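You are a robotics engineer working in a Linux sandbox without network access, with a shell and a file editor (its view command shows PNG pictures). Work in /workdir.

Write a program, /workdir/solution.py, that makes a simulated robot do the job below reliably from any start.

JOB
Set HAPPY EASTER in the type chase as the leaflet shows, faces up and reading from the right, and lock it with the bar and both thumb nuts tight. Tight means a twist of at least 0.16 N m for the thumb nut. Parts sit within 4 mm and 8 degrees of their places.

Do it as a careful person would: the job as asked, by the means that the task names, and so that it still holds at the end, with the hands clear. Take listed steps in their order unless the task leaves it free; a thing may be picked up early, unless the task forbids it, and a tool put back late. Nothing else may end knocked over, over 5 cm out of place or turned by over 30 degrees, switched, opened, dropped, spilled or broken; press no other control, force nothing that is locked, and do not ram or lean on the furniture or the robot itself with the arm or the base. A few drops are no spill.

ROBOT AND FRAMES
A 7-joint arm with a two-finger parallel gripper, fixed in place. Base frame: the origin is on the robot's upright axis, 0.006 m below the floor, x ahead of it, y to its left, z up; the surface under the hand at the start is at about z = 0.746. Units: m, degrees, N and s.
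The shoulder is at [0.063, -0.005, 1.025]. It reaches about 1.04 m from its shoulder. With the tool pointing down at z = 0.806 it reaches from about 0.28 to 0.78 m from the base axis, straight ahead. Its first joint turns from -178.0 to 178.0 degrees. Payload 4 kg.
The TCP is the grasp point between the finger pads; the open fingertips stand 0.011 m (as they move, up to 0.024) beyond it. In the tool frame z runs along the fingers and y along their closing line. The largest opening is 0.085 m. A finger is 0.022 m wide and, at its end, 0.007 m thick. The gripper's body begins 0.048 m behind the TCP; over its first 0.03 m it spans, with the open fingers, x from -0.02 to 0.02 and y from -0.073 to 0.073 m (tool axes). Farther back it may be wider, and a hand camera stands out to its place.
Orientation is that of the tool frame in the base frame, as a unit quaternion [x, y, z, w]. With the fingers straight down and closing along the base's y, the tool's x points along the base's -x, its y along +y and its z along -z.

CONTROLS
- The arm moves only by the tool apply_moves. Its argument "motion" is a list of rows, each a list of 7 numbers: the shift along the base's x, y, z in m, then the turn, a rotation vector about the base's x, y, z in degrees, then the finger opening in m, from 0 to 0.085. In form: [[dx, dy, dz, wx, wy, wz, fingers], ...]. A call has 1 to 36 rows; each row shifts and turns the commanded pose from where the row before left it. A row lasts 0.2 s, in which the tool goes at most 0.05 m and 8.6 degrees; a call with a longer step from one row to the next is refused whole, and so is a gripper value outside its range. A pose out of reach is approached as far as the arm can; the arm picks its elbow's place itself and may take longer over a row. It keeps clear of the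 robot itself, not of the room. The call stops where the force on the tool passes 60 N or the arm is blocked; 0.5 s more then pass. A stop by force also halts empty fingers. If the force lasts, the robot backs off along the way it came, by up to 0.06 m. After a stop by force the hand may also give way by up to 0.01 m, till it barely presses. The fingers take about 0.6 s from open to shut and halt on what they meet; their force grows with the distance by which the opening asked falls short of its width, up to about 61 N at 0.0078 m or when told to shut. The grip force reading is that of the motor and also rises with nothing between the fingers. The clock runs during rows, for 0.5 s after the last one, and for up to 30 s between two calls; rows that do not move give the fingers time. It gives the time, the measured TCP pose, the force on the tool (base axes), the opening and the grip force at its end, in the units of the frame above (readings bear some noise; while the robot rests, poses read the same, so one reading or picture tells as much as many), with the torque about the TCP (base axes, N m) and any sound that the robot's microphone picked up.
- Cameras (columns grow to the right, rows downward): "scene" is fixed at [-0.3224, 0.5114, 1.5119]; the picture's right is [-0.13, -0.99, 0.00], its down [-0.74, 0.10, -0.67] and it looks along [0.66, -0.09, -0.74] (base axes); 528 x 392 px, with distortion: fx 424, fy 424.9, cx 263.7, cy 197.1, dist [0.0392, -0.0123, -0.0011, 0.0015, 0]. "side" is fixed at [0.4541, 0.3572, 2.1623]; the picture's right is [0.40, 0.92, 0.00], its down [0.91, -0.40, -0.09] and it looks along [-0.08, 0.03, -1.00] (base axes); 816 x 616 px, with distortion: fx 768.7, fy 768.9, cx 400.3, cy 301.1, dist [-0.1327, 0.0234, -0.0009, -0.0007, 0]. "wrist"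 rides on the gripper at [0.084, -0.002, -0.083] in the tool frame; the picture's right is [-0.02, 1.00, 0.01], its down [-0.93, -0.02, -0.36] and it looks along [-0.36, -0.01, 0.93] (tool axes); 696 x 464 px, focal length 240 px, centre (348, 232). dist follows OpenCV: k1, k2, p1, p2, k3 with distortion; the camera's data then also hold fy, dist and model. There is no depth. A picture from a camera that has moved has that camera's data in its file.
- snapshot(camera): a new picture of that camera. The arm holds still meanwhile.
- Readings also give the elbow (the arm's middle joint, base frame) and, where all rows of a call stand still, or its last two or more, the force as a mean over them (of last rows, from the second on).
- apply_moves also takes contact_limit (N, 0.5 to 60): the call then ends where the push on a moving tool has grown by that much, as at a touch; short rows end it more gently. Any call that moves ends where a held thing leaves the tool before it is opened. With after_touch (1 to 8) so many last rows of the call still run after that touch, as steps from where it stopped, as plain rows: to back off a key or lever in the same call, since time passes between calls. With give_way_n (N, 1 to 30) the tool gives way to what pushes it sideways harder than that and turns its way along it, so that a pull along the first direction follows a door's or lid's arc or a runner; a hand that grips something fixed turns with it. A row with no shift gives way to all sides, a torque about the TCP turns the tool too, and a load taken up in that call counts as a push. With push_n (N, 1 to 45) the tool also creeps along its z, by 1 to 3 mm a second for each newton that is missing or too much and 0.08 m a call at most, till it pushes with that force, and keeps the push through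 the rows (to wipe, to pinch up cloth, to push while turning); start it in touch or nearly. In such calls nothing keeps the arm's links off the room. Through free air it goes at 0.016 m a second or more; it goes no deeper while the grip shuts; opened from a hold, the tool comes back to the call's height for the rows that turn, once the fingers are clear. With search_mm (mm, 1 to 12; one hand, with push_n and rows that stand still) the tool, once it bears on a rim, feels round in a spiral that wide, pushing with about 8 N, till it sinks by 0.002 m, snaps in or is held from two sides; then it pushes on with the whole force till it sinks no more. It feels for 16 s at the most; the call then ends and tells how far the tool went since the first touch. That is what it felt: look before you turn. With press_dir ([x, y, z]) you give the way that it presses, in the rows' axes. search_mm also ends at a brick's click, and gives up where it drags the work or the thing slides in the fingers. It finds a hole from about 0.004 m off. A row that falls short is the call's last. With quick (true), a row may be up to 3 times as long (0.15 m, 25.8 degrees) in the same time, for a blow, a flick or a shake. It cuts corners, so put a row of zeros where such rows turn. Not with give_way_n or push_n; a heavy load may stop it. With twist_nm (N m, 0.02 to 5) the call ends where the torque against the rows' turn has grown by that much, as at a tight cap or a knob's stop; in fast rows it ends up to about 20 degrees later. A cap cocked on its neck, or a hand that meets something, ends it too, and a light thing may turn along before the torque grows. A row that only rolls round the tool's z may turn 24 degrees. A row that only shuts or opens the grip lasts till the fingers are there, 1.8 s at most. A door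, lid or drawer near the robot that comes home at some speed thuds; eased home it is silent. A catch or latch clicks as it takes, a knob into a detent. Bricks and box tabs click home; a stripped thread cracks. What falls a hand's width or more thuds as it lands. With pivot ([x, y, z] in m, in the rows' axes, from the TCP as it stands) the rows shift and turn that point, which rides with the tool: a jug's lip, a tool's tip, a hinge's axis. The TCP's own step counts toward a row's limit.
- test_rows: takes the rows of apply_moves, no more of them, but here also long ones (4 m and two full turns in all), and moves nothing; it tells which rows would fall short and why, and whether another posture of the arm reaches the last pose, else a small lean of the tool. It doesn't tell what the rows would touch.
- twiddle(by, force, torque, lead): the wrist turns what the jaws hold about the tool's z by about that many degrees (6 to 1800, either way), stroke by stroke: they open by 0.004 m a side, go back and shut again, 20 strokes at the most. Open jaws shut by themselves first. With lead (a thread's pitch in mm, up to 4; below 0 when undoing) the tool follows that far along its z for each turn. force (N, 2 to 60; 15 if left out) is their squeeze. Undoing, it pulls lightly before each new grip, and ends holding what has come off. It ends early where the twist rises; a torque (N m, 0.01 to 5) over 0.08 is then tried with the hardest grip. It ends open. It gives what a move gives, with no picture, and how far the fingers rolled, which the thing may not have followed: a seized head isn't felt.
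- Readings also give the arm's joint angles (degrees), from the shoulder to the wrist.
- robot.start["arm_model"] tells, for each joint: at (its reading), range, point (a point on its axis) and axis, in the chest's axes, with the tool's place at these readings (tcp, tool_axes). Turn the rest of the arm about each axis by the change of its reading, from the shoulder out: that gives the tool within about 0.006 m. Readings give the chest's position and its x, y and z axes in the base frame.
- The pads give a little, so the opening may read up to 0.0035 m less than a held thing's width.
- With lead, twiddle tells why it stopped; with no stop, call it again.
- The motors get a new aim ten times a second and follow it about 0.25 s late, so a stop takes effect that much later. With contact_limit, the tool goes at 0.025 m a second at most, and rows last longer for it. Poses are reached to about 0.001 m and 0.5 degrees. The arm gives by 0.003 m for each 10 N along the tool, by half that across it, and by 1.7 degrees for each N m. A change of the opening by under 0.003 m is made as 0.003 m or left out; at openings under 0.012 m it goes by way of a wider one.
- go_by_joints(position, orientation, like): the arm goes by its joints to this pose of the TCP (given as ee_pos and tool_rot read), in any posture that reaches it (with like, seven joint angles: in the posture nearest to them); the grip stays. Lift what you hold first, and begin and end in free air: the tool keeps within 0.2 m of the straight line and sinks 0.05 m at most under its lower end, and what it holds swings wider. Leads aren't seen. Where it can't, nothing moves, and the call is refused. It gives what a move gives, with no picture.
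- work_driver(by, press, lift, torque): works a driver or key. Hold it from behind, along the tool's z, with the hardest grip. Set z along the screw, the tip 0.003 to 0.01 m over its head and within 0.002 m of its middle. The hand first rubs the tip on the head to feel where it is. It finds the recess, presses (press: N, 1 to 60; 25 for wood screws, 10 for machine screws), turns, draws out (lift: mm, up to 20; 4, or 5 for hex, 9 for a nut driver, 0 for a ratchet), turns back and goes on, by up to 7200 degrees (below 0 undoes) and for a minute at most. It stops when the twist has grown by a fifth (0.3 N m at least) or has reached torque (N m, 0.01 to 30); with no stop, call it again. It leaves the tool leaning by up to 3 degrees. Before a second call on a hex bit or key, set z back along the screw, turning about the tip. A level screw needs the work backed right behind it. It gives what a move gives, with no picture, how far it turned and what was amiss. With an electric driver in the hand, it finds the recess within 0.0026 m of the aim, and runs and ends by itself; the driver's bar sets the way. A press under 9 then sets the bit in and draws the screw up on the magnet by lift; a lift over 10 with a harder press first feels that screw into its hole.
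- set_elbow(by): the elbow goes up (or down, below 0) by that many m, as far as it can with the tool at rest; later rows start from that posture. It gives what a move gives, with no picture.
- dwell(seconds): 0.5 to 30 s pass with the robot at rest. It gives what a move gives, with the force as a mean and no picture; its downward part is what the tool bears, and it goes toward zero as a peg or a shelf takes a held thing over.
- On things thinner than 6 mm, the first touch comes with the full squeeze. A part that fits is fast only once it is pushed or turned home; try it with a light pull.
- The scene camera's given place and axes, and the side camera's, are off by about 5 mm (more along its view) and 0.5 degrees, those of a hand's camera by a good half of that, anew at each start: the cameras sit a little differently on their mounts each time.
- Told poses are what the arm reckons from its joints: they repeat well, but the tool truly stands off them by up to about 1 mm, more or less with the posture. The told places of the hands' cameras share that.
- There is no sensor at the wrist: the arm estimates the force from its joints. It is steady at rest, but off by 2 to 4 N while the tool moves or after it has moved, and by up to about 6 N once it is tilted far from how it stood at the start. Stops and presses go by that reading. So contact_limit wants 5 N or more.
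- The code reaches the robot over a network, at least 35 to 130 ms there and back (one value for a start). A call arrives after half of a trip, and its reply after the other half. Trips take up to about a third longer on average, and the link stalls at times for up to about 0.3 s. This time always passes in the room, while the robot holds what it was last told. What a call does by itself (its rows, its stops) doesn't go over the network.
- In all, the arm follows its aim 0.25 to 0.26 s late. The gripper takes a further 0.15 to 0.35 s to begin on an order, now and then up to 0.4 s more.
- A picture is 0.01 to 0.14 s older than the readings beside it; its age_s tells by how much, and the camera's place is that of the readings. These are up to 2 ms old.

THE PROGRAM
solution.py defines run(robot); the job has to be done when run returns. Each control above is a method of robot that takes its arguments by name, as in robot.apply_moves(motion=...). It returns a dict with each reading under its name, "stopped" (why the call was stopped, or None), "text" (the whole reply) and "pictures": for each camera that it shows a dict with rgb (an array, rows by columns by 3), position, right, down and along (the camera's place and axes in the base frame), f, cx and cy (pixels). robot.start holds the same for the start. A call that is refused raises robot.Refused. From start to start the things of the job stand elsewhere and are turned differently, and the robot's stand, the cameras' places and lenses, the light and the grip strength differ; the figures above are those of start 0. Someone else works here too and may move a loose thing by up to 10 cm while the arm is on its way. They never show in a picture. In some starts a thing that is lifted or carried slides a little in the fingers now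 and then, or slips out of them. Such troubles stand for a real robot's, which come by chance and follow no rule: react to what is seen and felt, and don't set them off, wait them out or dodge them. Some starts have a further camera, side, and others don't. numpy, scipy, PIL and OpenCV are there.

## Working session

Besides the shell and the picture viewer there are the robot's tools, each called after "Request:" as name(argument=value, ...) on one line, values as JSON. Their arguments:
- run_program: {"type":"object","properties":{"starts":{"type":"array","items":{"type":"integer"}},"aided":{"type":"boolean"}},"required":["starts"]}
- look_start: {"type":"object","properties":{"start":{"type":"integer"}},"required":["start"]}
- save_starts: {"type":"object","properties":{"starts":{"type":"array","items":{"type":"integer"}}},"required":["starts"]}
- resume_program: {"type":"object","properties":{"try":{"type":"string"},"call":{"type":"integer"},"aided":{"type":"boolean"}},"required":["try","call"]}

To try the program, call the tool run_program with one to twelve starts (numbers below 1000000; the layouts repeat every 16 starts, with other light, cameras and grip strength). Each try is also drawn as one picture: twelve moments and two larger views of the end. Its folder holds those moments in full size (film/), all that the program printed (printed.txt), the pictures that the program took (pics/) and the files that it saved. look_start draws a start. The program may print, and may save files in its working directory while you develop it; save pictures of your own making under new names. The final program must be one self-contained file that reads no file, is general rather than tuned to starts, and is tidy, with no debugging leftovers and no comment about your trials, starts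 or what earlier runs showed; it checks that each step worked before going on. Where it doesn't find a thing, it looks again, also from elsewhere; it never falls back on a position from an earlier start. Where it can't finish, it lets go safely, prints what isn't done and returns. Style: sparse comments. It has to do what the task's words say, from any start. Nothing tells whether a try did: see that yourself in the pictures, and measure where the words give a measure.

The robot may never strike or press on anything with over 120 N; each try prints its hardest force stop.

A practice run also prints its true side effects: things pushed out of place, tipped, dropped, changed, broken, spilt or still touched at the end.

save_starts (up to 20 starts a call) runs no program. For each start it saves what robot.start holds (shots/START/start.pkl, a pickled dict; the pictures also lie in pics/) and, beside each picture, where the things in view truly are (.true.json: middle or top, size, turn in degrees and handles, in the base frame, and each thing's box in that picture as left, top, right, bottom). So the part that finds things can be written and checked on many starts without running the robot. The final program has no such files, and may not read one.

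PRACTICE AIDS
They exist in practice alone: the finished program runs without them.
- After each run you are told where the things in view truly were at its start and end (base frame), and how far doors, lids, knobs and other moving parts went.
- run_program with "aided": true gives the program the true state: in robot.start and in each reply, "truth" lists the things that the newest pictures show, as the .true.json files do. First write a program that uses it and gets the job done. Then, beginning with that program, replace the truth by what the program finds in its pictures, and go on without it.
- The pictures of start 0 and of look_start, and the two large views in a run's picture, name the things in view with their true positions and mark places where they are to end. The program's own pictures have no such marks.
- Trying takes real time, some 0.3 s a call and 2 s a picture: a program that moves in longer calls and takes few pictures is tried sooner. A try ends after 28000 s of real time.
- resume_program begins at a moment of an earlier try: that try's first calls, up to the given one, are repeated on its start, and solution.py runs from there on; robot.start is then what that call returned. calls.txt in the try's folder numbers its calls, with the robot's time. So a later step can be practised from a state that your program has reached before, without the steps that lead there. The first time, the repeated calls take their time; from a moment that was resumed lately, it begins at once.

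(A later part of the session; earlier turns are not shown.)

```bash
cd /workdir && cat src/10_core.py src/20_view.py src/30_fit.py
```

```text
"""Set HAPPY EASTER in the type chase and lock it with the bar and both thumb nuts."""
import collections
import contextlib
import copy
import functools
import itertools

import cv2
import numpy as np
from scipy import ndimage
from scipy.spatial.transform import Rotation

MM = 0.001
X, Y, Z = np.eye(3)


class Mishap(Exception):
    """A step did not work."""


# ---------------------------------------------------------------- poses: 4 x 4, single or stacked

def unit(v):
    return v / (np.linalg.norm(v, axis=-1, keepdims=True) + 1e-20)


def dot(a, b):
    return np.sum(a * b, -1)


def wrap(angle):
    return (angle + 180) % 360 - 180


def bearing(v):
    return np.degrees(np.arctan2(v[..., 1], v[..., 0]))


def angle_between(a, b):
    return np.degrees(np.arccos(np.clip(dot(unit(a), unit(b)), -1, 1)))


def vector(*components):
    return np.stack(np.broadcast_arrays(*components), -1).astype(float)


def shift(*v):
    v = np.asarray(v[0]) if len(v) == 1 else vector(*v)
    T = np.zeros(v.shape[:-1] + (4, 4)) + np.eye(4)
    T[..., :3, 3] = v
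    return T


def turn(axis, degrees=1.0):
    v = np.asarray(axis, float) * np.asarray(degrees)[..., None]
    T = shift(v * 0)
    T[..., :3, :3] = Rotation.from_rotvec(v.reshape(-1, 3), degrees=True).as_matrix().reshape(v.shape + (3,))
    return T


def turning(a, b):
    """The shortest turn from one direction to another."""
    return turn(unit(np.cross(a + 1e-9 * X, b)), angle_between(a, b))


def about(point, T):
    return shift(point) @ T @ shift(-point)


def scaled(scale):
    return np.diag([*np.ones(3) * scale, 1])


def origin(T):
    return T[..., :3, 3]


def inverse(T):
    return np.linalg.inv(T)


def apply(T, points):
    moved = np.asarray(points) @ np.swapaxes(T[..., :3, :3], -1, -2)
    return moved + (origin(T) if np.ndim(points) == 1 else T[..., None, :3, 3])


def rotation_vector(a, b):
    """The turn from pose a to pose b, about the base's axes, in degrees."""
    return Rotation.from_matrix(b[..., :3, :3] @ np.swapaxes(a[..., :3, :3], -1, -2)).as_rotvec(degrees=True)


def nudged(T, step):
    """T shifted by step[:3] (mm) and turned in place by step[3:6] (degrees), in base axes."""
    out = shift(origin(T) + np.asarray(step[:3]) * MM)
    out[:3, :3] = cv2.Rodrigues(np.radians(step[3:6]))[0] @ T[:3, :3]
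    return out


def distance(a, b):
    return np.linalg.norm(origin(a) - origin(b), axis=-1)


def swing(a, b):
    return np.linalg.norm(rotation_vector(a, b), axis=-1)


def raised(T, height):
    return shift(0, 0, height) @ T


def lattice(*axes):
    return np.stack(np.meshgrid(*axes, indexing="ij"), -1).reshape(-1, len(axes))


def around(reach, step):
    return np.arange(-reach, reach + step / 2, step)


def span(x, y, z):
    """A box as its lowest and highest corner, from three ranges in mm."""
    return np.sort(np.transpose([x, y, z]), axis=0) * MM


def corners(box):
    return lattice(*box.T)


def surface(box, step):
    points = lattice(*(np.linspace(a, b, 2 + int((b - a) / step)) for a, b in box.T))
    return points[np.any((points == box[0]) | (points == box[1]), 1)]


# ---------------------------------------------------------------- the hand and its camera

OPEN = 0.085
PAD = 11 * MM


def fingertip(opening):
    """How far the fingertips stand beyond the TCP."""
    return np.sqrt(0.0572 ** 2 - (opening / 2 - 0.006) ** 2) - 0.0332


def hand_boxes(opening):
    """The fingers in eight boxes, then palm, wrist and camera, in the tool frame."""
    half, tip = opening / 2 / MM, fingertip(opening) / MM
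    finger = ((11, 7.5, -8, 0), (11, 11, -22, -8), (11, 16, -38, -22), (20, 31, -62, -37))
    reach = 62 + half / 4
    return [*(span((-x, x), (side * half, side * (half + y)), (tip + back, tip + front))
              for x, y, back, front in finger for side in (1, -1)),
            span((-20, 20), (-reach, reach), (-100, tip - 60)),
            span((-39, 39), (-43, 43), (-150, -62)),
            span((-46, 46), (-46, 46), (-350, -130)),
            span((40, 92), (-48, 48), (-215, -135)),
            span((40, 112), (-28, 28), (-125, -74))]


@functools.lru_cache(32)
def hand_points(opening, room=2 * MM):
    """Points all over the hand, with some room round the pads and more round the rest."""
    boxes = hand_boxes(opening)
    pads = [surface(box + np.outer([-1, 1], [room, room, 0]), 4 * MM) for box in boxes[:6]]
    rest = [surface(box + [[-5 * MM], [5 * MM]], 12 * MM if box[1, 2] > -0.1 else 20 * MM) for box in boxes[6:]]
    return np.vstack(pads + rest)


class View:
    """A picture with the pose of its camera (x right, y down, z along)."""

    def __init__(self, picture, hand=None, opening=OPEN, correction=np.eye(4)):
        self.rgb = np.ascontiguousarray(picture["rgb"], np.uint8)
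        self.f, self.centre = picture["f"], np.array([picture["cx"], picture["cy"]]) - 0.5
        self.told = shift(picture["position"])
        axes = np.transpose([picture["right"], picture["down"], picture["along"]])
        self.told[:3, :3] = Rotation.from_matrix(axes).as_matrix()
        self.hand, self.opening = hand, opening
        self.correct(correction)

    def correct(self, correction):
        self.pose = self.told @ correction
        self.eye = origin(self.pose)
        vars(self).pop("halved", None)
        self.free = np.ones(self.rgb.shape[:2], np.uint8)
        if self.hand is not None:
            margin = 9 if np.allclose(correction, np.eye(4)) else 2
            for box in hand_boxes(self.opening)[:9]:
                self.blank(self.free, apply(self.hand, np.maximum(corners(box), [-1, -1, -0.085])), margin)

    def grain(self):
        """Each pixel's edge direction as a doubled-angle vector, longer for a clearer edge."""
        smooth = cv2.GaussianBlur(tones(self.rgb), (0, 0), 0.9)
        u, v = (cv2.Sobel(smooth, cv2.CV_32F, a, 1 - a, scale=1 / 8) for a in (1, 0))
        doubled = np.dstack([(u * u - v * v).sum(2), 2 * (u * v).sum(2)])
        size = np.sqrt(np.linalg.norm(doubled, axis=2, keepdims=True))
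        return np.int8(127 * doubled / (size * size + 3 * size + 4))

    def blank(self, mask, points, margin):
        """Clear the outline of some points in a mask of the picture."""
        if np.min((points - self.eye) @ self.pose[:3, 2]) > 0.005:
            hull = cv2.convexHull(np.round(self.project(points)).astype(np.int32))
            cv2.fillConvexPoly(mask, hull, 0)
            cv2.polylines(mask, [hull], True, 0, 2 * margin)

    def without(self, parts, behind):
        """The picture's free area, less the parts that may hide another one."""
        mask = self.free.copy()
        depth = np.linalg.norm(behind.centre - self.eye) + behind.size[0] - behind.size[1]
        for part in parts:
            if np.linalg.norm(part.centre - self.eye) < depth + 0.01 and part.outline()[:, 2].max() > behind.centre[2] - 0.004:
                self.blank(mask, part.outline(), 1)
        return mask

    def project(self, points, pose=None):
        pose = self.pose if pose is None else pose
        local = (points - pose[:3, 3]) @ pose[:3, :3]
        return local[..., :2] / np.maximum(local[..., 2:], 1e-4) * self.f + self.centre

    def rays(self, pixels):
        flat = (np.asarray(pixels, float) - self.centre) / self.f
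        return flat @ self.pose[:3, :2].T + self.pose[:3, 2]

    def at_height(self, pixels, z):
        rays = self.rays(pixels)
        return self.eye + rays * ((z - self.eye[2]) / np.minimum(rays[..., 2], -1e-3))[..., None]

    def sees(self, points):
        return pick(self.free, self.project(points)) > 0

    def homography(self, plane):
        lens = np.array([[self.f, 0, self.centre[0]], [0, self.f, self.centre[1]], [0, 0, 1]])
        return lens @ (inverse(self.pose) @ plane)[:3, [0, 1, 3]]

    def rectified(self, image, plane, size, step, method=cv2.INTER_LINEAR):
        """The image on a square grid about a plane's origin: columns along its x, rows along its y."""
        corner = plane @ shift((X + Y) * (1 - size) / 2 * step)
        return warped(image, self.homography(corner) * [step, step, 1], (size, size), method)

    def halved(self):
        small = copy.copy(self)
        vars(small).pop("grain", None)
        small.rgb = cv2.resize(self.rgb, None, fx=0.5, fy=0.5, interpolation=cv2.INTER_AREA)
        small.free = cv2.resize(self.free, small.rgb.shape[1::-1], interpolation=cv2.INTER_NEAREST)
        small.f, small.centre = self.f / 2, (self.centre - 0.5) / 2
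        return small


def warped(image, homography, shape, method=cv2.INTER_LINEAR):
    return cv2.warpPerspective(image, homography, shape[1::-1], flags=method | cv2.WARP_INVERSE_MAP)


def disc(radius):
    return cv2.getStructuringElement(cv2.MORPH_ELLIPSE, (2 * radius + 1, 2 * radius + 1))


def pick(image, pixels):
    """The image's nearest values, and zero outside it."""
    u, v = np.moveaxis(np.round(np.clip(pixels, -1, 1e4)).astype(int), -1, 0)
    inside = (u >= 0) & (v >= 0) & (u < image.shape[1]) & (v < image.shape[0])
    values = image[v * inside, u * inside]
    return values * (inside if image.ndim == 2 else inside[..., None])


def tones(rgb):
    """Brightness, red against green, and yellow against blue."""
    return cv2.transform(rgb.astype(np.float32), np.array([[.35, .45, .2], [1.2, -1.2, 0], [.4, .4, -.8]]))


# ---------------------------------------------------------------- fitting shapes to edges

class Prism:
    """Closed outlines (mm, the inside on their left) drawn out between two heights."""

    def __init__(self, loops, low, high, dark=False, step=2.0):
        self.low, self.high, self.dark = low * MM, high * MM, dark
        rim, along, posts, before, after = [], [], [], [], []
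        for loop in loops:
            loop = np.array(loop, float)
            sides = np.roll(loop, -1, 0) - loop
            for corner, side, last in zip(loop, sides, np.roll(sides, 1, 0)):
                count = max(1, int(np.linalg.norm(side) / step + 0.3))
                rim += [corner + side * (i + 0.75) / (count + 0.5) for i in range(count)]
                along += [unit(side)] * count
                for z in np.arange(low + 2, high - 1.9, step):
                    posts.append([*corner, z])
                    before.append(unit(last))
                    after.append(unit(side))
        self.rim, self.along = np.array(rim) * MM, np.array(along)
        self.posts = np.reshape(posts, (-1, 3)) * MM
        self.before, self.after = np.reshape(before, (-1, 2)), np.reshape(after, (-1, 2))
        self.origin = np.min(loops[0], axis=0) - 1
        self.plan = np.zeros(np.int32(np.ptp(loops[0], axis=0) * 5 + 10)[::-1], np.uint8)
        cv2.fillPoly(self.plan, [np.int32(np.round((loop - self.origin) * 5)) for loop in loops], 1)

    def contains(self, points):
        inside = (points[..., 2] > self.low) & (points[..., 2] < self.high)
        inside[inside] = pick(self.plan, (points[inside][:, :2] / MM - self.origin) * 5) > 0
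        return inside

    def edges(self, eye):
        """Points on the edges that face an eye, their directions, and which way the open air lies."""
        def outward(along):
            return np.c_[along[:, 1], -along[:, 0], np.zeros(len(along))]

        count = len(self.rim)
        flat, side, up = np.c_[self.along, np.zeros(count)], outward(self.along), np.tile(Z, (count, 1))
        points = np.vstack([np.c_[self.rim, [self.high] * count], np.c_[self.rim, [self.low] * count], self.posts])
        along = np.vstack([flat, flat, np.tile(Z, (len(self.posts), 1))])
        first, second = np.vstack([side, side, outward(self.before)]), np.vstack([up, -up, outward(self.after)])
        sight = unit(eye - points)
        a, b = np.sum(first * sight, 1), np.sum(second * sight, 1)
        keep = a * b < 0
        if not self.dark and self.high - self.low > 5 * MM:
            keep |= (np.minimum(a, b) > 0.15) & (np.sum(first * second, 1) < 0.5)
        return points[keep], along[keep], unit(first + second)[keep]


def rectangle(x, y):
    return np.array([(-x, -y), (x, -y), (x, y), (-x, y)])


def circle(radius, x=0.0, count=24):
    angles = np.arange(count) * 2 * np.pi / count
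    return np.c_[x + radius * np.cos(angles), radius * np.sin(angles)]


SIGHT_STEPS = np.array([0.3, 1, 2, 3, 4.5, 6, 8, 11, 14, 18, 23, 29, 36, 45]) * MM


def visible_edges(shape, eye):
    found = [prism.edges(eye) for prism in shape]
    points, along, air = (np.vstack(column) for column in zip(*found))
    dark = np.concatenate([[prism.dark] * len(edges[0]) for prism, edges in zip(shape, found)]) > 0
    lines = (points + air * 0.4 * MM)[:, None] + unit(eye - points)[:, None] * SIGHT_STEPS[:, None]
    lines[..., 2] += np.where(air[:, 2:] < 0, 0.3 * MM, 0)
    clear = ~np.any([prism.contains(lines).any(1) for prism in shape], 0)
    return points[clear], along[clear], air[clear], dark[clear]


def nearest_edges(image, pixels, normals, dark, reach):
    """Offset along each normal to the best edge within reach, and that edge's strength."""
    steps = np.arange(-reach - 1.5, reach + 1.6, 0.5)
    sideways = normals[:, ::-1] * [1, -1]
    profile = 0
    for side in (-1.2, 0, 1.2):
        grid = (pixels + side * sideways)[:, None] + normals[:, None] * steps[:, None]
        profile += tones(cv2.remap(image, np.float32(grid), None, cv2.INTER_LINEAR, borderMode=cv2.BORDER_REPLICATE))
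    slope = (profile[:, 3:] - profile[:, :-3]) / 4.5
    steps = (steps[3:] + steps[:-3]) / 2
    wrong_way = dark[:, None] & (slope[..., 0] < 0) & (slope.sum(2) < 0)
    strength = np.linalg.norm(slope, axis=2) * np.where(wrong_way, 0.05, 1)
    left, middle, right = strength[:, :-2], strength[:, 1:-1], strength[:, 2:]
    peak = (middle >= left) & (middle > right)
    best = np.argmax(peak * np.sqrt(middle) * np.exp(-(steps[1:-1] / reach) ** 2), 1)
    left, middle, right, peak = (a[np.arange(len(best)), best] for a in (left, middle, right, peak))
    fraction = np.clip((right - left) / np.maximum(4 * middle - 2 * left - 2 * right, 1e-6), -1, 1)
    return steps[best + 1] + 0.5 * fraction, middle * peak


def fit_edges(sightings, spread, reaches):
    """Fit parameters of known spread so that shapes lie on the pictures' edges.

    A sighting is (shape, view, mask, place); place(parameters, view) gives the shape's and the camera's pose.
    Returns the parameters, the share of edge points that found an edge, and their number.
    """
    spread = np.array(spread, float)
    state, free = np.zeros(len(spread)), np.flatnonzero(spread)
    share, count = 0.0, 0
    for reach in reaches:
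        rows, offsets, strengths = [], [], []
        for shape, view, mask, place in sightings:
            def pixels_of(points, state):
                pose, camera = place(state, view)
                return view.project(apply(pose, points), camera)

            pose, camera = place(state, view)
            points, along, air, dark = visible_edges(shape, apply(inverse(pose), camera[:3, 3]))
            pixels = pixels_of(points, state)
            seen = pick(mask[4:-4, 4:-4], pixels - 4) > 0
            if seen.sum() < 6:
                continue
            points, along, air, dark, pixels = (a[seen] for a in (points, along, air, dark, pixels))
            normals = unit(pixels_of(points + along * MM, state) - pixels)[:, ::-1] * [1, -1]
            normals[np.sum(normals * (pixels_of(points + air * MM, state) - pixels), 1) < 0] *= -1
            offset, strength = nearest_edges(view.rgb, pixels, normals, dark, reach)
            moved = [pixels_of(points, state + 0.01 * step) - pixels for step in np.diag(spread)[free]]
            rows.append(np.sum(np.array(moved) * normals, 2).T * 100)
            offsets.append(offset)
            strengths.append(strength)
        if not rows:
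            return state, 0.0, 0
        rows, offsets, strengths = np.vstack(rows), np.concatenate(offsets), np.concatenate(strengths)
        step = np.zeros(len(free))
        for width in (reach, reach / 2, reach / 4, reach / 4):
            weight = strengths ** 2 / (strengths ** 2 + 16) / (1 + ((offsets - rows @ step) / width) ** 2) ** 2
            weighted = rows.T * weight / max(1, reach / 2) ** 2
            step = np.linalg.solve(weighted @ rows + np.eye(len(free)), weighted @ offsets - state[free] / spread[free])
        state[free] += step * spread[free]
        hit = (np.abs(offsets - rows @ step) < 0.8) & (strengths > 2.5)
        share, count = hit.mean(), hit.sum()
    return state, share, count


def edge_scores(shape, pose, offsets, view):
    """How well the shape lies on edges, from -1 to 1, for each of many shifts of its pose."""
    points, along, _, _ = visible_edges(shape, apply(inverse(pose), view.eye))
    points, ahead = apply(pose, points), apply(pose, points + along * MM)
    u, v = unit(view.project(ahead) - view.project(points)).T
    pixels = view.project(points + offsets[:, None])
    match = np.sum(pick(view.grain, pixels) * np.c_[v * v - u * u, -2 * u * v], 2)
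    return np.sum(match * pick(view.free, pixels), 1) / (127 * len(points) + 1)
```

```bash
cd /workdir && cat src/40_parts.py src/50_arm.py
```

```text
# ---------------------------------------------------------------- the parts, in mm at scale 1

DEPTH, SHOULDER, TYPE_HIGH = 24.0, 20.8, 23.3
WIDTHS = {"daisy": 15.45, "egg": 18.0, "H": 20.25, "A": 20.25, "P": 18.0, "Y": 19.6, "E": 16.85, "S": 16.6,
          "T": 19.0, "R": 19.6, "B": 18.0, "N": 20.25}
SIZES = {"chase": (230.4, 95.2, 23.0), "forme": (230.4, 95.2, 23.0), "bar": (222.0, 24.0, 12.0), "nut": (22.6, 22.6, 20.0),
         "block": (20.0, 20.0, 20.0), **{kind: (width, DEPTH, TYPE_HIGH) for kind, width in WIDTHS.items()}}
STUD_X, STUD_TOP, BAR_TOP, NUT_NECK = 100.0, 23.0, 12.0, 9.5
WALL_X, WALL_Y, WALL_TOP, ROW_Y = 64.8, 37.3, 9.0, 24.65
PLATE, BOARD = 5.9, 8.0

# The leaflet's rows, each from the right, with the side of the bar that it stands on.
ROWS = ((1, ("daisy", "H", "A", "P", "P", "Y", "daisy")), (-1, ("E", "A", "S", "T", "E", "R", "egg")))

# Outlines of the faces as x y pairs in tenths of a mm; a bar begins a hole.
FACES = {
    "daisy": "37 -21 56 -19 65 -8 65 8 56 19 37 21 45 39 39 52 25 60 11 58 0 43 -11 58 -25 60 -39 52 -45 39 -37 21 "
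             "-56 19 -65 8 -65 -8 -56 -19 -37 -22 -45 -39 -39 -52 -25 -60 -11 -58 0 -43 11 -58 25 -60 39 -52 45 -39 "
             "| 6 -10 -6 -10 -12 0 -6 10 6 10 12 0",
    "egg": "-16 95 -37 80 -57 48 -69 10 -71 -25 -63 -60 -42 -86 -15 -96 15 -96 42 -86 63 -60 71 -25 69 10 57 48 "
           "37 80 16 95 | -35 -29 -49 -25 -49 -11 -35 -7 -27 -18 | 4 -29 -10 -25 -10 -11 4 -7 12 -18 | 43 -29 "
           "29 -25 29 -11 43 -7 51 -18",
    "H": "-21 20 -21 52 -8 52 -8 94 -89 94 -89 52 -75 52 -75 -52 -89 -52 -89 -94 -8 -94 -8 -52 -21 -52 -21 -20 "
         "21 -20 21 -52 8 -52 8 -94 89 -94 89 -52 75 -52 75 52 89 52 89 94 8 94 8 52 21 52 21 20",
    "A": "-90 -93 2 -93 2 -52 -14 -52 -10 -32 30 -32 34 -52 18 -52 18 -93 90 -93 90 -51 76 -51 48 53 64 53 64 93 "
         "-36 93 -74 -51 -90 -51 | -2 -3 10 49 24 -3",
    "P": "-20 -93 76 -93 76 -52 62 -52 62 52 76 52 76 93 -14 93 -41 89 -62 75 -74 54 -76 31 -69 4 -51 -16 -23 -26 "
         "9 -26 9 -52 -20 -52 | 9 55 9 13 -12 14 -22 25 -22 43 -12 54",
    "Y": "-57 -92 54 -92 54 -50 25 -50 25 -12 70 54 86 54 86 92 -5 92 -5 54 4 54 -13 30 -30 54 -18 54 -18 92 -85 92 "
         "-85 54 -71 54 -28 -12 -28 -50 -57 -50",
    "E": "-71 -93 71 -93 71 -51 57 -51 57 51 71 51 71 93 -70 93 -70 20 -39 20 -33 53 3 53 3 22 -23 22 -23 -19 3 -19 "
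         "3 -53 -33 -53 -40 -14 -71 -14",
    "S": "-68 32 -30 32 -20 51 -1 60 15 55 16 40 0 31 -23 25 -43 15 -59 1 -68 -19 -71 -40 -66 -61 -53 -78 -35 -90 "
         "-13 -94 9 -93 27 -86 40 -77 45 -92 71 -92 71 -29 30 -29 22 -52 2 -61 -14 -56 -16 -41 0 -32 24 -25 44 -17 "
         "59 -1 68 19 70 40 65 62 53 79 34 90 12 94 -5 93 -22 87 -34 76 -41 90 -68 90",
    "T": "-56 -93 56 -93 56 -52 27 -52 27 53 45 53 51 18 82 18 82 93 -82 93 -82 18 -51 18 -45 53 -27 53 -27 -52 "
         "-56 -52",
    "R": "-86 -94 -42 -94 -24 -84 -16 -66 -8 -32 0 -20 18 -18 18 -52 4 -52 4 -94 86 -94 86 -52 70 -52 70 52 86 52 "
         "86 94 -12 94 -44 88 -64 70 -70 46 -62 20 -40 2 -56 -12 -66 -50 -86 -52 | 18 54 18 18 -6 20 -16 30 -16 44 "
         "-6 54",
    "B": "-32 92 -65 73 -76 43 -71 18 -58 1 -72 -16 -78 -42 -65 -75 -32 -93 78 -94 78 -53 62 -53 62 52 78 52 78 94 "
         "| 9 55 9 19 -12 19 -23 38 -12 55 | 9 -15 9 -54 -15 -54 -27 -34 -15 -15",
    "N": "-90 53 -73 53 -73 -94 -15 -94 39 10 39 -52 23 -52 23 -94 89 -94 89 -52 73 -52 73 54 89 54 89 94 13 94 "
         "-41 -9 -41 53 -25 53 -25 94 -90 94",
}


@functools.lru_cache(None)
def face_loops(kind):
    return [np.array(loop.split(), float).reshape(-1, 2) / 10 for loop in FACES[kind].split("|")]


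@functools.lru_cache(None)
def shape_of(kind):
    """A part's prisms. Its origin is in the middle of its foot; the chase's is on top of its plate."""
    x, y, z = np.array(SIZES[kind]) / [2, 2, 1]
    if kind == "chase":
        half = np.array([(WALL_X, WALL_Y), (WALL_X, 12.7), (76.5, 12.7), (76.5, 46.6)])
        wall = np.vstack([half, half[::-1] * [-1, 1]])
        return [Prism([rectangle(x, y)], -0.2, 0, step=4),
                *(Prism([wall * side], 0, WALL_TOP, dark=True, step=3) for side in (1, -1))]
    if kind == "forme":
        rows = [rectangle(WALL_X - 0.7, DEPTH / 2) + (0, side * ROW_Y) for side in (1, -1)]
        return [*shape_of("chase"), *shape_of("bar"), *(Prism([row], WALL_TOP, SHOULDER, step=4) for row in rows)]
    if kind == "bar":
        holes = [circle(3.8, side * STUD_X, 12)[::-1] for side in (1, -1)]
        return [Prism([rectangle(x, y), *holes], 0, z, step=3)]
    if kind == "nut":
        return [Prism([circle(x), circle(3.25, 0, 12)[::-1]], NUT_NECK, z), Prism([circle(7)], 0, NUT_NECK)]
    if kind == "block":
        return [Prism([rectangle(x, y)], 0, z)]
    return [Prism([rectangle(x, y)], 0, SHOULDER), Prism(face_loops(kind), SHOULDER, z, dark=True)]


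class Part:
    def __init__(self, kind, pose, scale):
        self.kind, self.pose, self.scale = kind, pose, scale
        self.shape = shape_of(kind)
        self.size = np.array(SIZES[kind]) * MM * scale
        self.box = self.size * [[-0.5, -0.5, 0], [0.5, 0.5, 1]]
        self.share = 0.0

    @property
    def centre(self):
        return apply(self.pose, self.box.mean(0))

    @property
    def tilt(self):
        return angle_between(self.pose[:3, 2], Z)

    def outline(self):
        return apply(self.pose, corners(self.box))

    def rim(self):
        """Points in the part's frame on which it can rest."""
        if self.kind != "nut":
            return corners(self.box)
        return np.vstack([vector(*prism.rim.T, z) for prism in self.shape for z in (prism.low, prism.high)]) * self.scale

    def boxes(self):
        if self.kind != "chase":
            return [self.box]
        quarter = (span((0, 116), (0, 48), (-1, 0)), span((0, 77), (WALL_Y, 47), (0, WALL_TOP)),
                   span((WALL_X, 77), (12, 47), (0, WALL_TOP)), span((STUD_X - 3, STUD_X + 3), (0, 3), (0, STUD_TOP)))
        return [box * signs * self.scale for box in quarter for signs in lattice((1, -1), (1, -1), [1])]

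    def at(self, pose):
        return Part(self.kind, pose, self.scale)

    def turned(self, degrees):
        return self.at(self.pose @ turn(Z, degrees))

    def levelled(self):
        """This part tipped onto its nearest face."""
        slopes = self.pose[2, :3]
        up = self.pose[:3, abs(slopes).argmax()] * np.sign(slopes[abs(slopes).argmax()])
        return self.at(about(self.centre, turning(up, Z)) @ self.pose)

    def facing_along(self, side):
        """This plain block with its axes renamed so that a given side is its face."""
        change = np.round(turning(Z, np.round(side @ self.pose[:3, :3])))
        size = abs(self.size @ change[:3, :3])
        block = Part("block", self.pose @ shift(self.box.mean(0)) @ change @ shift(-size * Z / 2), size / MM / SIZES["block"])
        block.share = self.share
        return block

    def fitted(self, views, spread, reaches=(5, 3, 2, 1.5), hidden_by=(), axes=np.eye(4)):
        """This part moved onto its edges; spread is the doubt in its shift (mm), turn (degrees) and size (%)."""
        def changed(state):
            scale = self.scale * (1 + state[6:] / 100) if len(state) > 6 else self.scale
            step = (state[:6].reshape(2, 3) @ axes[:3, :3].T).ravel()
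            return nudged(middle, step) @ shift(-self.box.mean(0) * scale / self.scale), scale

        def place(state, view):
            pose, scale = changed(state)
            return pose @ scaled(scale), view.pose

        middle = self.pose @ shift(self.box.mean(0))
        sightings = [(self.shape, view, view.without(hidden_by, self), place) for view in views]
        state, share, count = fit_edges(sightings, spread, reaches)
        part = Part(self.kind, *changed(state))
        part.share = share * min(1, count / 25)
        return part

    def slid(self, views, offsets):
        """This part at the one of many shifts that puts it best on edges."""
        scores = np.mean([edge_scores(self.shape, self.pose @ scaled(self.scale), offsets, view) for view in views], 0)
        part = self.at(shift(offsets[scores.argmax()]) @ self.pose)
        part.share = scores.max()
        return part


def best_of(parts, count=1):
    return sorted(parts, key=lambda part: -part.share)[:count]


# ---------------------------------------------------------------- the arm

ROOT = np.array([0.06, 0.0, 1.025])
UPPER_ARM, FOREARM, HAND_LENGTH = 0.4208, 0.3143, 0.3095
LEFTMOST = 103  # farther left, the forearm meets the mast on the robot's stand
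DOWN = turn(X, 180)


def posture(poses):
    """With the elbow on top: the wrist's distance from the shoulder, and the last three joint angles."""
    arm = origin(poses) - HAND_LENGTH * poses[..., :3, 2] - ROOT
    stretch = np.linalg.norm(arm, axis=-1, keepdims=True)
    side = unit(np.cross(Z, arm))
    out = (UPPER_ARM ** 2 - FOREARM ** 2 + stretch ** 2) / (2 * stretch)
    elbow = unit(arm) * out + np.cross(unit(arm), side) * np.sqrt(np.maximum(UPPER_ARM ** 2 - out ** 2, 0))
    hinge = np.cross(arm - elbow, poses[..., :3, 2])
    roll = bearing(vector(-dot(hinge, poses[..., :3, 1]), dot(hinge, poses[..., :3, 0])))
    return stretch[..., 0], angle_between(hinge, side), angle_between(arm - elbow, poses[..., :3, 2]), roll


def reachable(poses):
    stretch, swivel, bend, roll = posture(poses)
    return ((stretch > 0.262) & (stretch < 0.718) & (swivel < 85) & (bend > 8) & (bend < 108) & (abs(roll) < 168)
            & (bearing(apply(poses, -HAND_LENGTH * Z) - ROOT) < LEFTMOST))


def from_stance(stance):
    """A hand pose from azimuth, radius and height, its twist, and its lean outward and to the left."""
    azimuth, radius, z, twist, outward, left = np.moveaxis(np.asarray(stance, float), -1, 0)
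    return (shift(*ROOT[:2], z) @ turn(Z, azimuth) @ shift(radius, 0, 0) @ turn(vector(left, -outward, 0))
            @ turn(Z, twist) @ DOWN)


def to_stance(pose):
    azimuth = bearing(origin(pose) - ROOT)
    local = turn(Z, -azimuth) @ shift(*-ROOT[:2], 0) @ pose
    lean = unit(local[..., :2, 2]) * angle_between(local[..., :3, 2], -Z)[..., None]
    twist = bearing((turn(vector(-lean[..., 1], lean[..., 0], 0)) @ local)[..., :3, 0])
    roll = posture(pose)[3]
    return vector(azimuth, local[..., 0, 3], local[..., 2, 3], roll + wrap(twist - roll), lean[..., 0], lean[..., 1])


def effort(a, b):
    """About how many rows it takes from one stance to another."""
    change = b - a
    way = np.linalg.norm(change[..., :3] * vector(np.radians(np.maximum(a, b)[..., 1]), 1, 1), axis=-1)
    spin = np.hypot(change[..., 0] + change[..., 3], np.linalg.norm(change[..., 4:], axis=-1))
    return np.maximum(way / 0.045, spin / 8)


def gap(a, b):
    return np.r_[(origin(b) - origin(a)) / MM, rotation_vector(a, b)]


def straight(a, b, step=0.049):
    count = 1 + int(max(distance(a, b) / step, swing(a, b) / 8.4))
    return [nudged(a, gap(a, b) * (i + 1) / count) for i in range(count)]


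class Arm:
    def __init__(self, robot):
        self.robot, self.opening, self.correction = robot, OPEN, np.eye(4)
        self.note(robot.start, afresh=True)
        self.sample = self.look()
        self.mount = inverse(self.pose) @ self.sample.told

    def note(self, reply, afresh=False):
        self.pose = shift(reply["ee_pos"])
        self.pose[:3, :3] = Rotation.from_quat(reply["tool_rot"]).as_matrix()
        self.stance, roll = to_stance(self.pose), reply["joint angles"][6]
        self.stance[3] = roll + wrap(self.stance[3] - roll)
        self.width, self.twist = reply["width"], reply["wrist_torque"][2]
        if afresh or reply["stopped"]:
            self.aim, self.readings = self.pose, 0
        return reply

    def follow(self, poses, rest=0, **options):
        """Go through some poses; returns why the arm stopped early, if it did."""
        poses = np.array([self.aim, *(p for a, b in zip([self.aim, *poses], poses) for p in straight(a, b))])
        steps = np.c_[np.diff(origin(poses), axis=0), rotation_vector(poses[:-1], poses[1:])].round(6).tolist()
        rows = [step + [self.opening] for step in steps + [[0.0] * 6] * rest]
        self.aim = poses[-1]
        for first in range(0, len(rows), 36):
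            reply = self.note(self.robot.apply_moves(motion=rows[first:first + 36], **options))
            if reply["stopped"]:
                return reply["stopped"]
            if "out of reach" in reply["text"]:
                self.note(reply, afresh=True)
                return "a pose is out of reach"
        return None

    def go(self, poses, rest=1, **options):
        """A move through free air. Where such moves end tells where the commanded pose lies."""
        stopped = self.follow(poses, rest, **options)
        if stopped:
            raise Mishap(stopped)
        self.readings = 1 if distance(self.aim, self.pose) > 2 * MM or swing(self.aim, self.pose) > 1.5 else self.readings + 1
        self.aim = nudged(self.aim, gap(self.aim, self.pose) / min(self.readings, 4))
        if distance(self.pose, poses[-1]) > 10 * MM or swing(self.pose, poses[-1]) > 5:
            raise Mishap("the arm fell short of a pose")

    def square_up(self, stance):
        """Go to a stance high in the air, with the elbow on top."""
        pose = from_stance(stance)
        try:
            self.note(self.robot.go_by_joints(position=origin(pose).tolist(), like=[stance[0], 10, 0, 85, 0, 80, stance[3]],
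                                              orientation=Rotation.from_matrix(pose[:3, :3]).as_quat().tolist()), afresh=True)
        except self.robot.Refused:
            self.sweep(stance)

    def sweep(self, stance):
        self.go(from_stance(np.linspace(self.stance, stance, 2 + int(effort(self.stance, stance)))[1:]), rest=2)

    def glide(self, pose, step=0.015, **options):
        self.go(straight(self.aim, pose, step), **options)

    def feel(self, *poses):
        """Go slowly through some poses; returns whether something was touched on the way."""
        steps = [p for a, b in zip([self.aim, *poses], poses) for p in straight(a, b, 3 * MM)]
        return self.follow(steps, contact_limit=7) is not None

    def fingers(self, opening):
        self.opening = float(np.clip(opening, 0, OPEN))
        self.follow([self.aim], rest=2)

    def grips(self):
        return self.width > self.opening + 2 * MM

    def look(self):
        picture = self.robot.snapshot(camera="wrist")["pictures"]["wrist"]
        return View(picture, self.pose, self.width, self.correction)
```

```bash
cd /workdir && cat src/60_map.py src/65_terrain.py
```

```text
# ---------------------------------------------------------------- maps of the table, on a grid about the shoulder

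CELL, GRID = 2 * MM, 1101


def cell_of(points):
    return (points[..., :2] - ROOT[:2]) / CELL + GRID // 2


def point_of(cells, z):
    return vector(*((np.asarray(cells) - GRID // 2) * CELL + ROOT[:2]).T, z)


def level(z):
    return shift(*ROOT[:2], z)


def overlaid(view, other, image, z):
    """An image from another view, as this one would see it if it all lay at one height."""
    return warped(image, other.homography(level(z)) @ inverse(view.homography(level(z))), view.free.shape)


def matched_heights(view, others):
    """For each pixel the height at which the other views match it, and infinity where they don't."""
    def mean(image):
        return cv2.blur(image, (5, 5))

    grey, *greys = (np.ascontiguousarray(tones(v.rgb)[..., 0]) for v in [view, *others])
    masks = [cv2.erode(other.free, disc(3), borderValue=0) for other in others]
    middle = mean(grey)
    variance = mean(grey * grey) - middle ** 2 + 8
    levels = view.eye[2] - 1 / np.arange(0.8, 7.5, 0.07)
    scores = []
    for z in levels:
        total, count = 0, 0
        for other, image, mask in zip(others, greys, masks):
            image, seen = overlaid(view, other, image, z), overlaid(view, other, mask, z)
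            centre = mean(image)
            likeness = (mean(grey * image) - middle * centre) / np.sqrt(variance * (mean(image * image) - centre ** 2 + 8))
            total, count = total + np.maximum(likeness, 0.2) * seen, count + seen
        scores.append(cv2.blur(total / np.maximum(count, 2), (3, 3)))
    scores = np.array(scores)
    best = np.clip(scores.argmax(0), 1, len(levels) - 2)
    below, peak, above = (np.take_along_axis(scores, best[None] + i, 0)[0] for i in (-1, 0, 1))
    best = best + np.clip((above - below) / np.maximum(4 * peak - 2 * below - 2 * above, 1e-6), -1, 1)
    return np.float32(np.where((peak > 0.66) & (view.free > 0), np.interp(best, np.arange(len(levels)), levels), np.inf))


def looks_flat(view, others, z):
    own, agree, count = tones(view.rgb), 0, 0
    for other in others:
        seen = overlaid(view, other, other.free, z).astype(int)
        difference = np.linalg.norm(own - tones(overlaid(view, other, other.rgb, z)), axis=2)
        agree, count = agree + seen * (cv2.blur(difference, (3, 3)) < 8 + 0.12 * own[..., 0]), count + seen
    return (agree >= 2) & (agree >= 0.6 * count)


def measure_depths(views):
    """The table's height, and for each halved view the height of what each pixel shows."""
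    views = [view.halved for view in views]
    nearby = [sorted(views, key=lambda other: distance(view.pose, other.pose))[1:] for view in views]
    matched = [matched_heights(view, others[:4]) for view, others in zip(views, nearby)]
    counts, edges = np.histogram(matched, np.arange(0.6, 0.9, MM))
    table = edges[np.argmax(ndimage.gaussian_filter1d(counts * 1.0, 3))]
    return table, [np.float32(np.where(np.isinf(z) & looks_flat(view, others[:10], table), table, z))
                   for view, others, z in zip(views, nearby, matched)]


def measure_clutter(views):
    """The table's height, and a map of how far things rise over it."""
    table, depths = measure_depths(views)
    size = GRID // 3
    rise, standing = np.zeros((size, size), np.float32), None
    for height in np.arange(0.03, 0.34, 0.008):
        seen, passed, hits, blocked = np.zeros((4, size, size), int)
        for view, depth in zip((view.halved for view in views), depths):
            z = view.rectified(np.where(view.free, depth + 1, 0), level(table + height), size, 3 * CELL, cv2.INTER_NEAREST)
            seen += z > 0
            passed += (z > 0) & (z - 1 < table + height - 0.012)
            hits += abs(z - 1 - table - height) < 0.007
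            blocked += np.isfinite(z) & (z - 1 > table + height - 0.012)
        if standing is None:
            standing = cv2.blur(blocked / (seen + 0.1), (5, 5)) > 0.13
        standing &= ((seen >= 3) | (height > 0.1)) & (passed <= 0.12 * seen)
        rise[standing | ((hits >= 3) & (hits > passed))] = height
    return table, cv2.resize(rise, (GRID, GRID), interpolation=cv2.INTER_NEAREST)


def mosaic(views, z):
    """The colours at one height, as seen from above."""
    total = 0
    for view in views:
        steep = -unit(view.rays(np.moveaxis(np.indices(view.free.shape)[::-1], 0, 2)))[..., 2]
        weight = cv2.erode(view.free, disc(6)) * np.maximum(steep - 0.45, 0) ** 2
        total += view.rectified(np.float32(np.dstack([view.rgb * weight[..., None], weight])), level(z), GRID, CELL)
    return total[..., :3] / (total[..., 3:] + 1e-6)


def stamp(image, points, value, grow=0):
    """Raise a map to a value under the outline of some points, grown by some cells."""
    hull = cv2.convexHull(np.int32(np.round(np.clip(cell_of(points), 0, GRID - 1))))
    (x0, y0), (x1, y1) = np.maximum(hull.min(0)[0] - grow, 0), hull.max(0)[0] + grow + 1
    patch = image[y0:y1, x0:x1]
    mask = cv2.dilate(cv2.fillConvexPoly(np.zeros(patch.shape, np.uint8), np.int32(hull - (x0, y0)), 1), disc(grow)) > 0
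    patch[mask] = np.maximum(patch[mask], value)
    return image


def footprints(parts, grow):
    image = np.zeros((GRID, GRID), np.uint8)
    for part in parts:
        stamp(image, part.outline(), 1, grow)
    return image > 0


def range_from(point):
    return np.linalg.norm(np.moveaxis(np.indices((GRID, GRID))[::-1], 0, 2) - cell_of(point), axis=2) * CELL


def clearance(heights, poses, points):
    """For each pose, how far some points that ride with it stay above a map."""
    gaps = [np.zeros(0)]
    for first in range(0, len(poses), 200):
        moved = apply(np.asarray(poses[first:first + 200]), points)
        gaps.append(np.min(moved[..., 2] - pick(heights, cell_of(moved)), 1))
    return np.concatenate(gaps)


def route(start, goal, heights, points):
    """Hand poses from one stance to another: as low and direct as keeps some points of the hand above a map."""
    plans = []
    for lift, radius, early, slanting in itertools.product((0, 0.006, 0.014, 0.025, 0.045, 0.08, 0.13, 0.2, 0.3),
                                                           (None, 0.62, 0.54, 0.46, 0.38, 0.32), (None, True, False), (False, True)):
        stops = np.array([start, start, start, start, goal, goal, goal, goal])
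        stops[1:-1, 2] = max(start[2], goal[2]) + lift
        if slanting:
            stops[[1, -2], 2] = stops[[0, -1], 2] + min(lift, 0.02)
        if radius:
            stops[2:-2, 1] = radius
        if early is not None:
            stops[3:5, 3:] = (goal if early else start)[3:]
        plans.append((effort(stops[:-1], stops[1:]).sum() + 150 * lift, stops))
    for _, stops in sorted(plans, key=lambda plan: plan[0]):
        legs = [np.linspace(a, b, 2 + int(effort(a, b)))[1:] for a, b in zip(stops[1:-2], stops[2:-1]) if np.any(a != b)]
        way = np.vstack([stops[1], *legs])
        poses, begun = from_stance(np.vstack([way, (way[1:] + way[:-1]) / 2])), int(way[0, 2] == start[2])
        stretch, swivel, bend, _ = posture(poses[begun:])
        if (np.all((stretch > 0.252) & (stretch < 0.728) & (bend < 114) & (swivel < 100))
                and clearance(heights, poses, points[::7]).min() > 0 and clearance(heights, poses, points).min() > 0):
            return from_stance(np.vstack([way[begun:], goal]))
    raise Mishap("there is no clear way for the hand")


class Terrain:
    """The table with its mat and boards, and whatever else stands on it."""

    def __init__(self, table, rise):
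        self.table, self.rise = table, rise
        self.mat, self.boards = np.zeros((2, GRID, GRID), np.uint8)

    def map_ground(self, colours, chase, parts):
        near, shades = range_from(chase.centre), tones(100 * np.log(colours + 40))
        beside = footprints([chase], 25) & ~footprints([chase], 10)
        mat = np.linalg.norm((shades - np.median(shades[beside], 0)) * [0.3, 1, 1], axis=2) < 16
        self.mat = cv2.medianBlur(np.uint8(mat & (near < 0.33)), 7)
        warmth = colours[..., 0] - colours[..., 2] + 0.3 * colours[..., 1]
        plain, wood = np.percentile(warmth[(near < 0.42) & (self.mat == 0) & (self.rise < 0.03)], [15, 85])
        boards = np.uint8((warmth > (plain + wood) / 2) & ~footprints([chase, *parts], 2))
        closed = cv2.morphologyEx(cv2.morphologyEx(boards, cv2.MORPH_OPEN, disc(3)), cv2.MORPH_CLOSE, disc(10))
        self.boards = closed & cv2.dilate(cv2.erode(closed, disc(12)), disc(18))

    def bears(self, part):
        return -2.5 * MM < apply(part.pose, part.rim())[:, 2].min() - self.table < 0.033

    def account_for(self, part):
        self.rise[footprints([part], 12) & (self.rise < 0.06)] = 0

    def heights(self, parts):
        tall = cv2.dilate(np.float32((self.rise > 0.06) * (self.rise + 0.012)), disc(6))
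        heights = np.float32(self.table + np.max([self.rise, tall, cv2.dilate(self.boards, disc(1)) * BOARD * MM], 0))
        for points in (apply(part.pose, corners(box)) for part in parts for box in part.boxes()):
            stamp(heights, points, points[:, 2].max())
        return heights

    def free_places(self, parts):
        """Points on the mat, and how much room there is round each."""
        room = cv2.distanceTransform(self.mat * (~footprints(parts, 2) & (self.rise < 0.03)), cv2.DIST_L2, 3) * CELL
        room[abs(range_from(ROOT) - 0.49) > 0.15] = 0
        cells, rooms = [], []
        while room.max() > 0.02 and len(cells) < 12:
            cells.append(np.int32(np.unravel_index(room.argmax(), room.shape)[::-1]))
            rooms.append(room.max())
            cv2.circle(room, cells[-1], 20, 0, -1)
        if not cells:
            raise Mishap("there is no free place on the mat")
        return point_of(cells, self.table), np.array(rooms)
```

```bash
cd /workdir && cat src/70_find.py
```

```text
# ---------------------------------------------------------------- finding parts in pictures

def peaks(image, radius, least):
    """Cells of the local maxima, highest first."""
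    rows, columns = np.nonzero((image >= cv2.dilate(image, np.ones((2 * radius + 1,) * 2))) & (image > least))
    return np.c_[columns, rows][np.argsort(-image[rows, columns])]


def pattern_poses(image, pattern, z, count):
    """Where on a map a pattern of weights, given in mm, fits best."""
    cells = np.moveaxis(np.meshgrid(around(130, CELL / MM), around(130, CELL / MM)), 0, 2)
    best, turns = np.zeros((2, *image.shape), np.float32)
    for yaw in range(0, 180, 4):
        inside, outside = pattern(*np.moveaxis(abs(cells @ turn(Z, yaw)[:2, :2]), 2, 0))
        score = cv2.filter2D(image, -1, inside / inside.sum() - outside / outside.sum())
        turns[score > best] = yaw
        best = np.maximum(best, score)
    return [shift(point_of(cell, z)) @ turn(Z, pick(turns, cell)) for cell in peaks(best, 6, 0.01)[:count]]


def views_on(point, views, count):
    seeing = [view for view in views if view.sees(point + corners(span(*[(-12, 12)] * 3))).all()]
    return sorted(seeing, key=lambda view: np.linalg.norm(view.eye - point))[:count]


def find_chase(views, table):
    def end_walls(x, y):
        return (abs(x - 68) < 7) & (y > 12) & (y < 36), (y < 36) & (x > 82) & (x < 106) | (y < 28) & (x < 56)

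    colours = mosaic(views, table + 0.01)
    dark_strips = cv2.morphologyEx(np.log(colours[..., 1] + 30), cv2.MORPH_BLACKHAT, disc(6)) * (range_from(ROOT) < 0.85)
    for pose in pattern_poses(np.minimum(dark_strips, 0.4), end_walls, table + PLATE * MM, 12):
        near = views_on(origin(pose), views, 8)
        chase = Part("chase", pose, 1.0).fitted(near, [4, 4, 10, 0, 0, 3, 5], (6, 5, 4, 3, 2, 2))
        if chase.share > 0.52 and len(near) > 1:
            label = lattice(around(25, 2), [-42], [WALL_TOP]) * MM * chase.scale
            redness = tones(colours)[..., 1]
            return max(chase, chase.turned(180), key=lambda way: pick(redness, cell_of(apply(way.pose, label))).sum())
    return None


def find_bar(views, table, scale):
    def pattern(x, y):
        return (x < 108 * scale) & (y < 9), (x < 128 * scale) & (y < 30) & ((y > 18) | (x > 117 * scale))

    colours = mosaic(views, table + 0.016)
    red_strips = cv2.morphologyEx(np.log((colours[..., 0] + 20) / (colours[..., 1] + 20)), cv2.MORPH_TOPHAT, disc(10))
    for pose in pattern_poses(np.minimum(red_strips, 0.15), pattern, table + 4 * MM, 4):
        near = views_on(origin(pose), views, 8)
        offsets = lattice(around(10, 2.5), around(8, 2), around(6, 3)) * MM @ pose[:3, :3].T
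        if near:
            guesses = [Part("bar", pose @ turn(Z, yaw), scale).slid(near, offsets) for yaw in around(3, 1.5)]
            bar = best_of(guesses)[0].fitted(near, [4, 4, 4, 6, 4, 2], (6, 5, 4, 3, 2, 1.5))
            if bar.share > 0.66:
                return bar
    return None


def standing_out(colours, reach):
    """How much each place differs from every line through it."""
    layers, low, high = tones(100 * np.log(colours + 40)), -np.inf, np.inf
    for end in np.int32(np.round(circle(reach)[:12])):
        line = cv2.line(0 * disc(reach), reach - end, reach + end, 1)
        low = np.maximum(low, cv2.morphologyEx(layers, cv2.MORPH_OPEN, line | line[::-1, ::-1]))
        high = np.minimum(high, cv2.morphologyEx(layers, cv2.MORPH_CLOSE, line | line[::-1, ::-1]))
    return np.sqrt(np.linalg.norm(high - low, axis=2))


def small_things(views, levels):
    """A map of small things with their tops at some heights, in plain surroundings."""
    odd = np.max([standing_out(colours, 4) + 0.6 * standing_out(colours, 12) for colours in (mosaic(views, z) for z in levels)], 0)
    return cv2.GaussianBlur(odd, (0, 0), 3) - cv2.medianBlur(np.uint8(np.minimum(20 * odd, 255)), 61) / np.float32(8)


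@functools.lru_cache(None)
def face_templates():
    """Every face at every ten degrees in 1 mm pixels: its name, its pattern and its extent."""
    names, patterns, masks = list(itertools.product(FACES, range(0, 360, 10))), [], []
    for kind, yaw in names:
        def drawn(loops):
            canvas = np.zeros((31 * 8, 31 * 8), np.float32)
            cv2.fillPoly(canvas, [np.int32(loop @ turn(Z, -yaw)[:2, :2] * 8 + 124) for loop in loops], 1)
            return cv2.GaussianBlur(cv2.resize(canvas, (31, 31), interpolation=cv2.INTER_AREA), (0, 0), 0.6).ravel()

        dark, mask = drawn(face_loops(kind)), drawn([rectangle(WIDTHS[kind] / 2, DEPTH / 2)]) > 0.5
        patterns.append(unit((dark[mask].mean() - dark) * mask))
        masks.append(mask)
    return names, np.float32(patterns).T, np.float32(masks).T


def face_guesses(middle, normal, view, scale):
    """Blocks whose face may be the one that looks along a normal near a point."""
    names, patterns, masks = face_templates()
    step = MM * float(np.mean(scale))
    plane = shift(middle + normal * 11 * MM) @ turning(Z, normal)
    patch = cv2.resize(view.rectified(view.rgb, plane, 2 * 55, step / 2), (55, 55), interpolation=cv2.INTER_AREA)
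    patch = np.log(np.float32(patch[..., 0]) + 20)
    windows = np.lib.stride_tricks.sliding_window_view(patch - patch.mean(), (31, 31)).reshape(-1, 31 * 31)
    spread = windows ** 2 @ masks - (windows @ masks) ** 2 / masks.sum(0)
    scores = windows @ patterns / np.sqrt(np.maximum(spread, 0) + 2)
    best = scores.max(0).reshape(len(FACES), -1)
    best = (best * (best >= np.roll(best, 1, 1)) * (best >= np.roll(best, -1, 1))).ravel()
    for i in np.argsort(-best)[:8]:
        row, column = divmod(scores[:, i].argmax(), 25)
        pose = plane @ shift(vector(column - 12, row - 12, -TYPE_HIGH) * step) @ turn(Z, names[i][1])
        guess = Part(names[i][0], pose, scale)
        guess.share = best[i]
        yield guess, view


def face_likeness(block, view):
    """The part of the block's pattern of dark and light that the picture's colours bear out."""
    plane = block.pose @ scaled(block.scale) @ shift(0, 0, TYPE_HIGH * MM)
    eye = apply(inverse(plane), view.eye)
    relief = eye[:2] / max(eye[2], 0.02) * (TYPE_HIGH - SHOULDER)
    dark, extent = np.zeros((2, 360, 360), np.float32)
    for depth in np.linspace(0, 1, 6):
        cv2.fillPoly(dark, [np.int32((loop + relief * depth) * 10 + 180) for loop in face_loops(block.kind)], 1)
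    cv2.fillPoly(extent, [np.int32((rectangle(WIDTHS[block.kind] / 2 - 0.5, 11.3) + relief) * 10 + 180)], 1)
    dark, extent = (cv2.resize(a, (120, 120), interpolation=cv2.INTER_AREA) for a in (dark, extent))
    inside = (extent > 0.5) & (view.rectified(view.free, plane, 120, 0.3 * MM) > 0)
    if inside.sum() < 1500:
        return 0.0
    wanted = cv2.GaussianBlur(dark, (0, 0), 0.6 * np.linalg.norm(eye) / view.f / (0.3 * MM))[inside]
    colours = view.rectified(view.rgb, plane, 120, 0.3 * MM)[inside] + 10.0
    terms = np.c_[np.log(colours), colours / 100, np.ones(len(wanted))]
    left = wanted - terms @ np.linalg.lstsq(terms, wanted, rcond=None)[0]
    return (1 - left.var() / wanted.var()) * (np.cov(wanted, colours[:, 0])[0, 1] < 0)


def turned_round(block, view):
    """For a face that is nearly the same upside down: 0 if it stands as supposed, 1 if the other way round."""
    face = block.shape[1]
    place = block.pose @ scaled(block.scale) @ shift(0, 0, face.high)
    rim, out = np.pad([face.rim, face.along[:, ::-1] * [1, -1]], ((0, 0), (0, 0), (0, 1)))
    pixels = view.project(apply(place, rim))
    normals = view.project(apply(place, rim + out * MM)) - pixels
    offsets, strengths = nearest_edges(view.rgb, pixels, unit(normals), np.ones(len(rim), bool), 3)
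    other = [cv2.pointPolygonTest(np.float32(-face_loops(block.kind)[0]), point / MM, True) for point in face.rim]
    terms = np.c_[other, out[:, :2], np.cross(rim, out)[:, 2], dot(rim, out), np.ones(len(rim))] * strengths[:, None]
    return np.linalg.lstsq(terms, offsets * strengths / np.linalg.norm(normals, axis=1), rcond=None)[0][0]


def facing(views, point, normal):
    """The views that see a face well, the best first."""
    scores = [(dot(unit(view.eye - point), normal), np.linalg.norm(view.eye - point), view) for view in views]
    return [view for square, far, view in sorted(scores, key=lambda s: -s[0] ** 3 / s[1]) if square > 0.52]


def settled(part, views, others):
    """The part fitted once more, as lying level if it nearly does."""
    if swing(part.pose, part.levelled().pose) > 5:
        return part
    return part.levelled().fitted(views, [1, 1, 1, 0, 0, 2], (3, 2, 1.5), others)


def read_block(middle, normals, views, scale, others):
    """Matches for a block near a point, with its face along one of some normals."""
    guesses = [guess for normal in normals for view in facing(views, middle, normal)[:1]
               for guess in face_guesses(middle, normal, view, scale)]
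    for guess, view in sorted(guesses, key=lambda g: -g[0].share)[:6 + len(normals) // 3]:
        sight = unit(apply(guess.pose, guess.size * Z) - view.eye)
        lean = 4 if len(normals) == 1 else 12
        block = guess.slid(views, np.outer(around(14, 1) * MM, sight))
        block = settled(block.fitted(views, [2, 2, 2, lean, lean, 6], (5, 4, 3, 2, 1.5), others), views, others)
        likeness = [face_likeness(block, v) for v in facing(views, block.centre, block.pose[:3, 2])[:2]]
        block.share = (block.share + 2 * np.mean(likeness or [0])) / 3
        yield block


def search_body(middle, bodies, spread, views, others):
    """The best match near a point among some plain bodies, each turned in its own way."""
    offsets = lattice(around(10, 2), around(10, 2), around(7.5, 2.5)) * MM
    small = [view.halved for view in views]
    guesses = [body.at(shift(middle - body.centre) @ body.pose).slid(small, offsets) for body in bodies]
    return best_of([guess.fitted(views, spread, (6, 5, 4, 3, 2, 1.5), others) for guess in best_of(guesses, 4)])[0]


def read_nut(middle, views, scale, others):
    ways = [turn(X, 0), turn(X, 180), *(turn(Z, range(0, 360, 20)) @ turn(X, 90))]
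    nut = search_body(middle, [Part("nut", way, scale) for way in ways], [2, 2, 2, 8, 8, 8], views, others)
    return settled(nut, views, others)


def read_plain_block(middle, views, scale, others, tilts=(0,)):
    """The best match for a block whose face is not in sight."""
    sizes = np.array([(DEPTH, SHOULDER, 18), (SHOULDER, 18, DEPTH), (18, DEPTH, TYPE_HIGH)]) / SIZES["block"] * scale
    bodies = [Part("block", way @ turn(X, tilt), size) for size in sizes for way in turn(Z, range(0, 180, 10)) for tilt in tilts]
    slack = 6 * (len(tilts) > 1)
    return settled(search_body(middle, bodies, [2, 2, 2, slack, slack, 6, 6, 6, 6], views, others), views, others)


def found_again(part, views, spread, others, axes=np.eye(4)):
    """The part fitted anew, or None if the pictures don't show it there."""
    seen = part.fitted(views, spread, (6, 4, 3, 2, 1.5), others, axes)
    if part.size[0] > 0.1:
        along = seen.slid(views, np.outer(around(110, 1) * MM, seen.pose[:3, 0]))
        seen = best_of([seen, along.fitted(views, spread, (3, 2, 1.5), others, axes)])[0]
    showing = facing(views, seen.centre, seen.pose[:3, 2]) if part.kind in FACES else []
    likeness = max([face_likeness(seen, view) for view in showing] or [1])
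    return seen if seen.share > 0.42 and likeness > 0.4 else None


def seen_in_hand(part, view):
    """Where a held part is now: about where it was, unless it has clearly slid between the pads."""
    sight, closing = unit(part.centre - view.eye), view.hand[:3, 1]
    across = unit(np.cross(closing, sight))
    offsets = lattice(around(12, 0.5), around(6, 3)) * MM @ [across, sight]
    guesses = [part.at(about(part.centre, turn(closing, angle)) @ part.pose).slid([view], offsets) for angle in around(40, 4)]
    still, *others = (guess.fitted([view], [1, 0.4, 0.4, 0.2, 2, 0.6], (4, 3, 2, 1.5), axes=view.hand)
                      for guess in [part, *best_of(guesses, 4)])
    slid = best_of(others)[0]
    change = abs(dot(slid.centre - still.centre, across)) / MM + swing(slid.pose, still.pose) / 6 + distance(slid.pose, still.pose) / (8 * MM)
    return slid if change > 1.7 and slid.share > still.share + 0.1 else still
```

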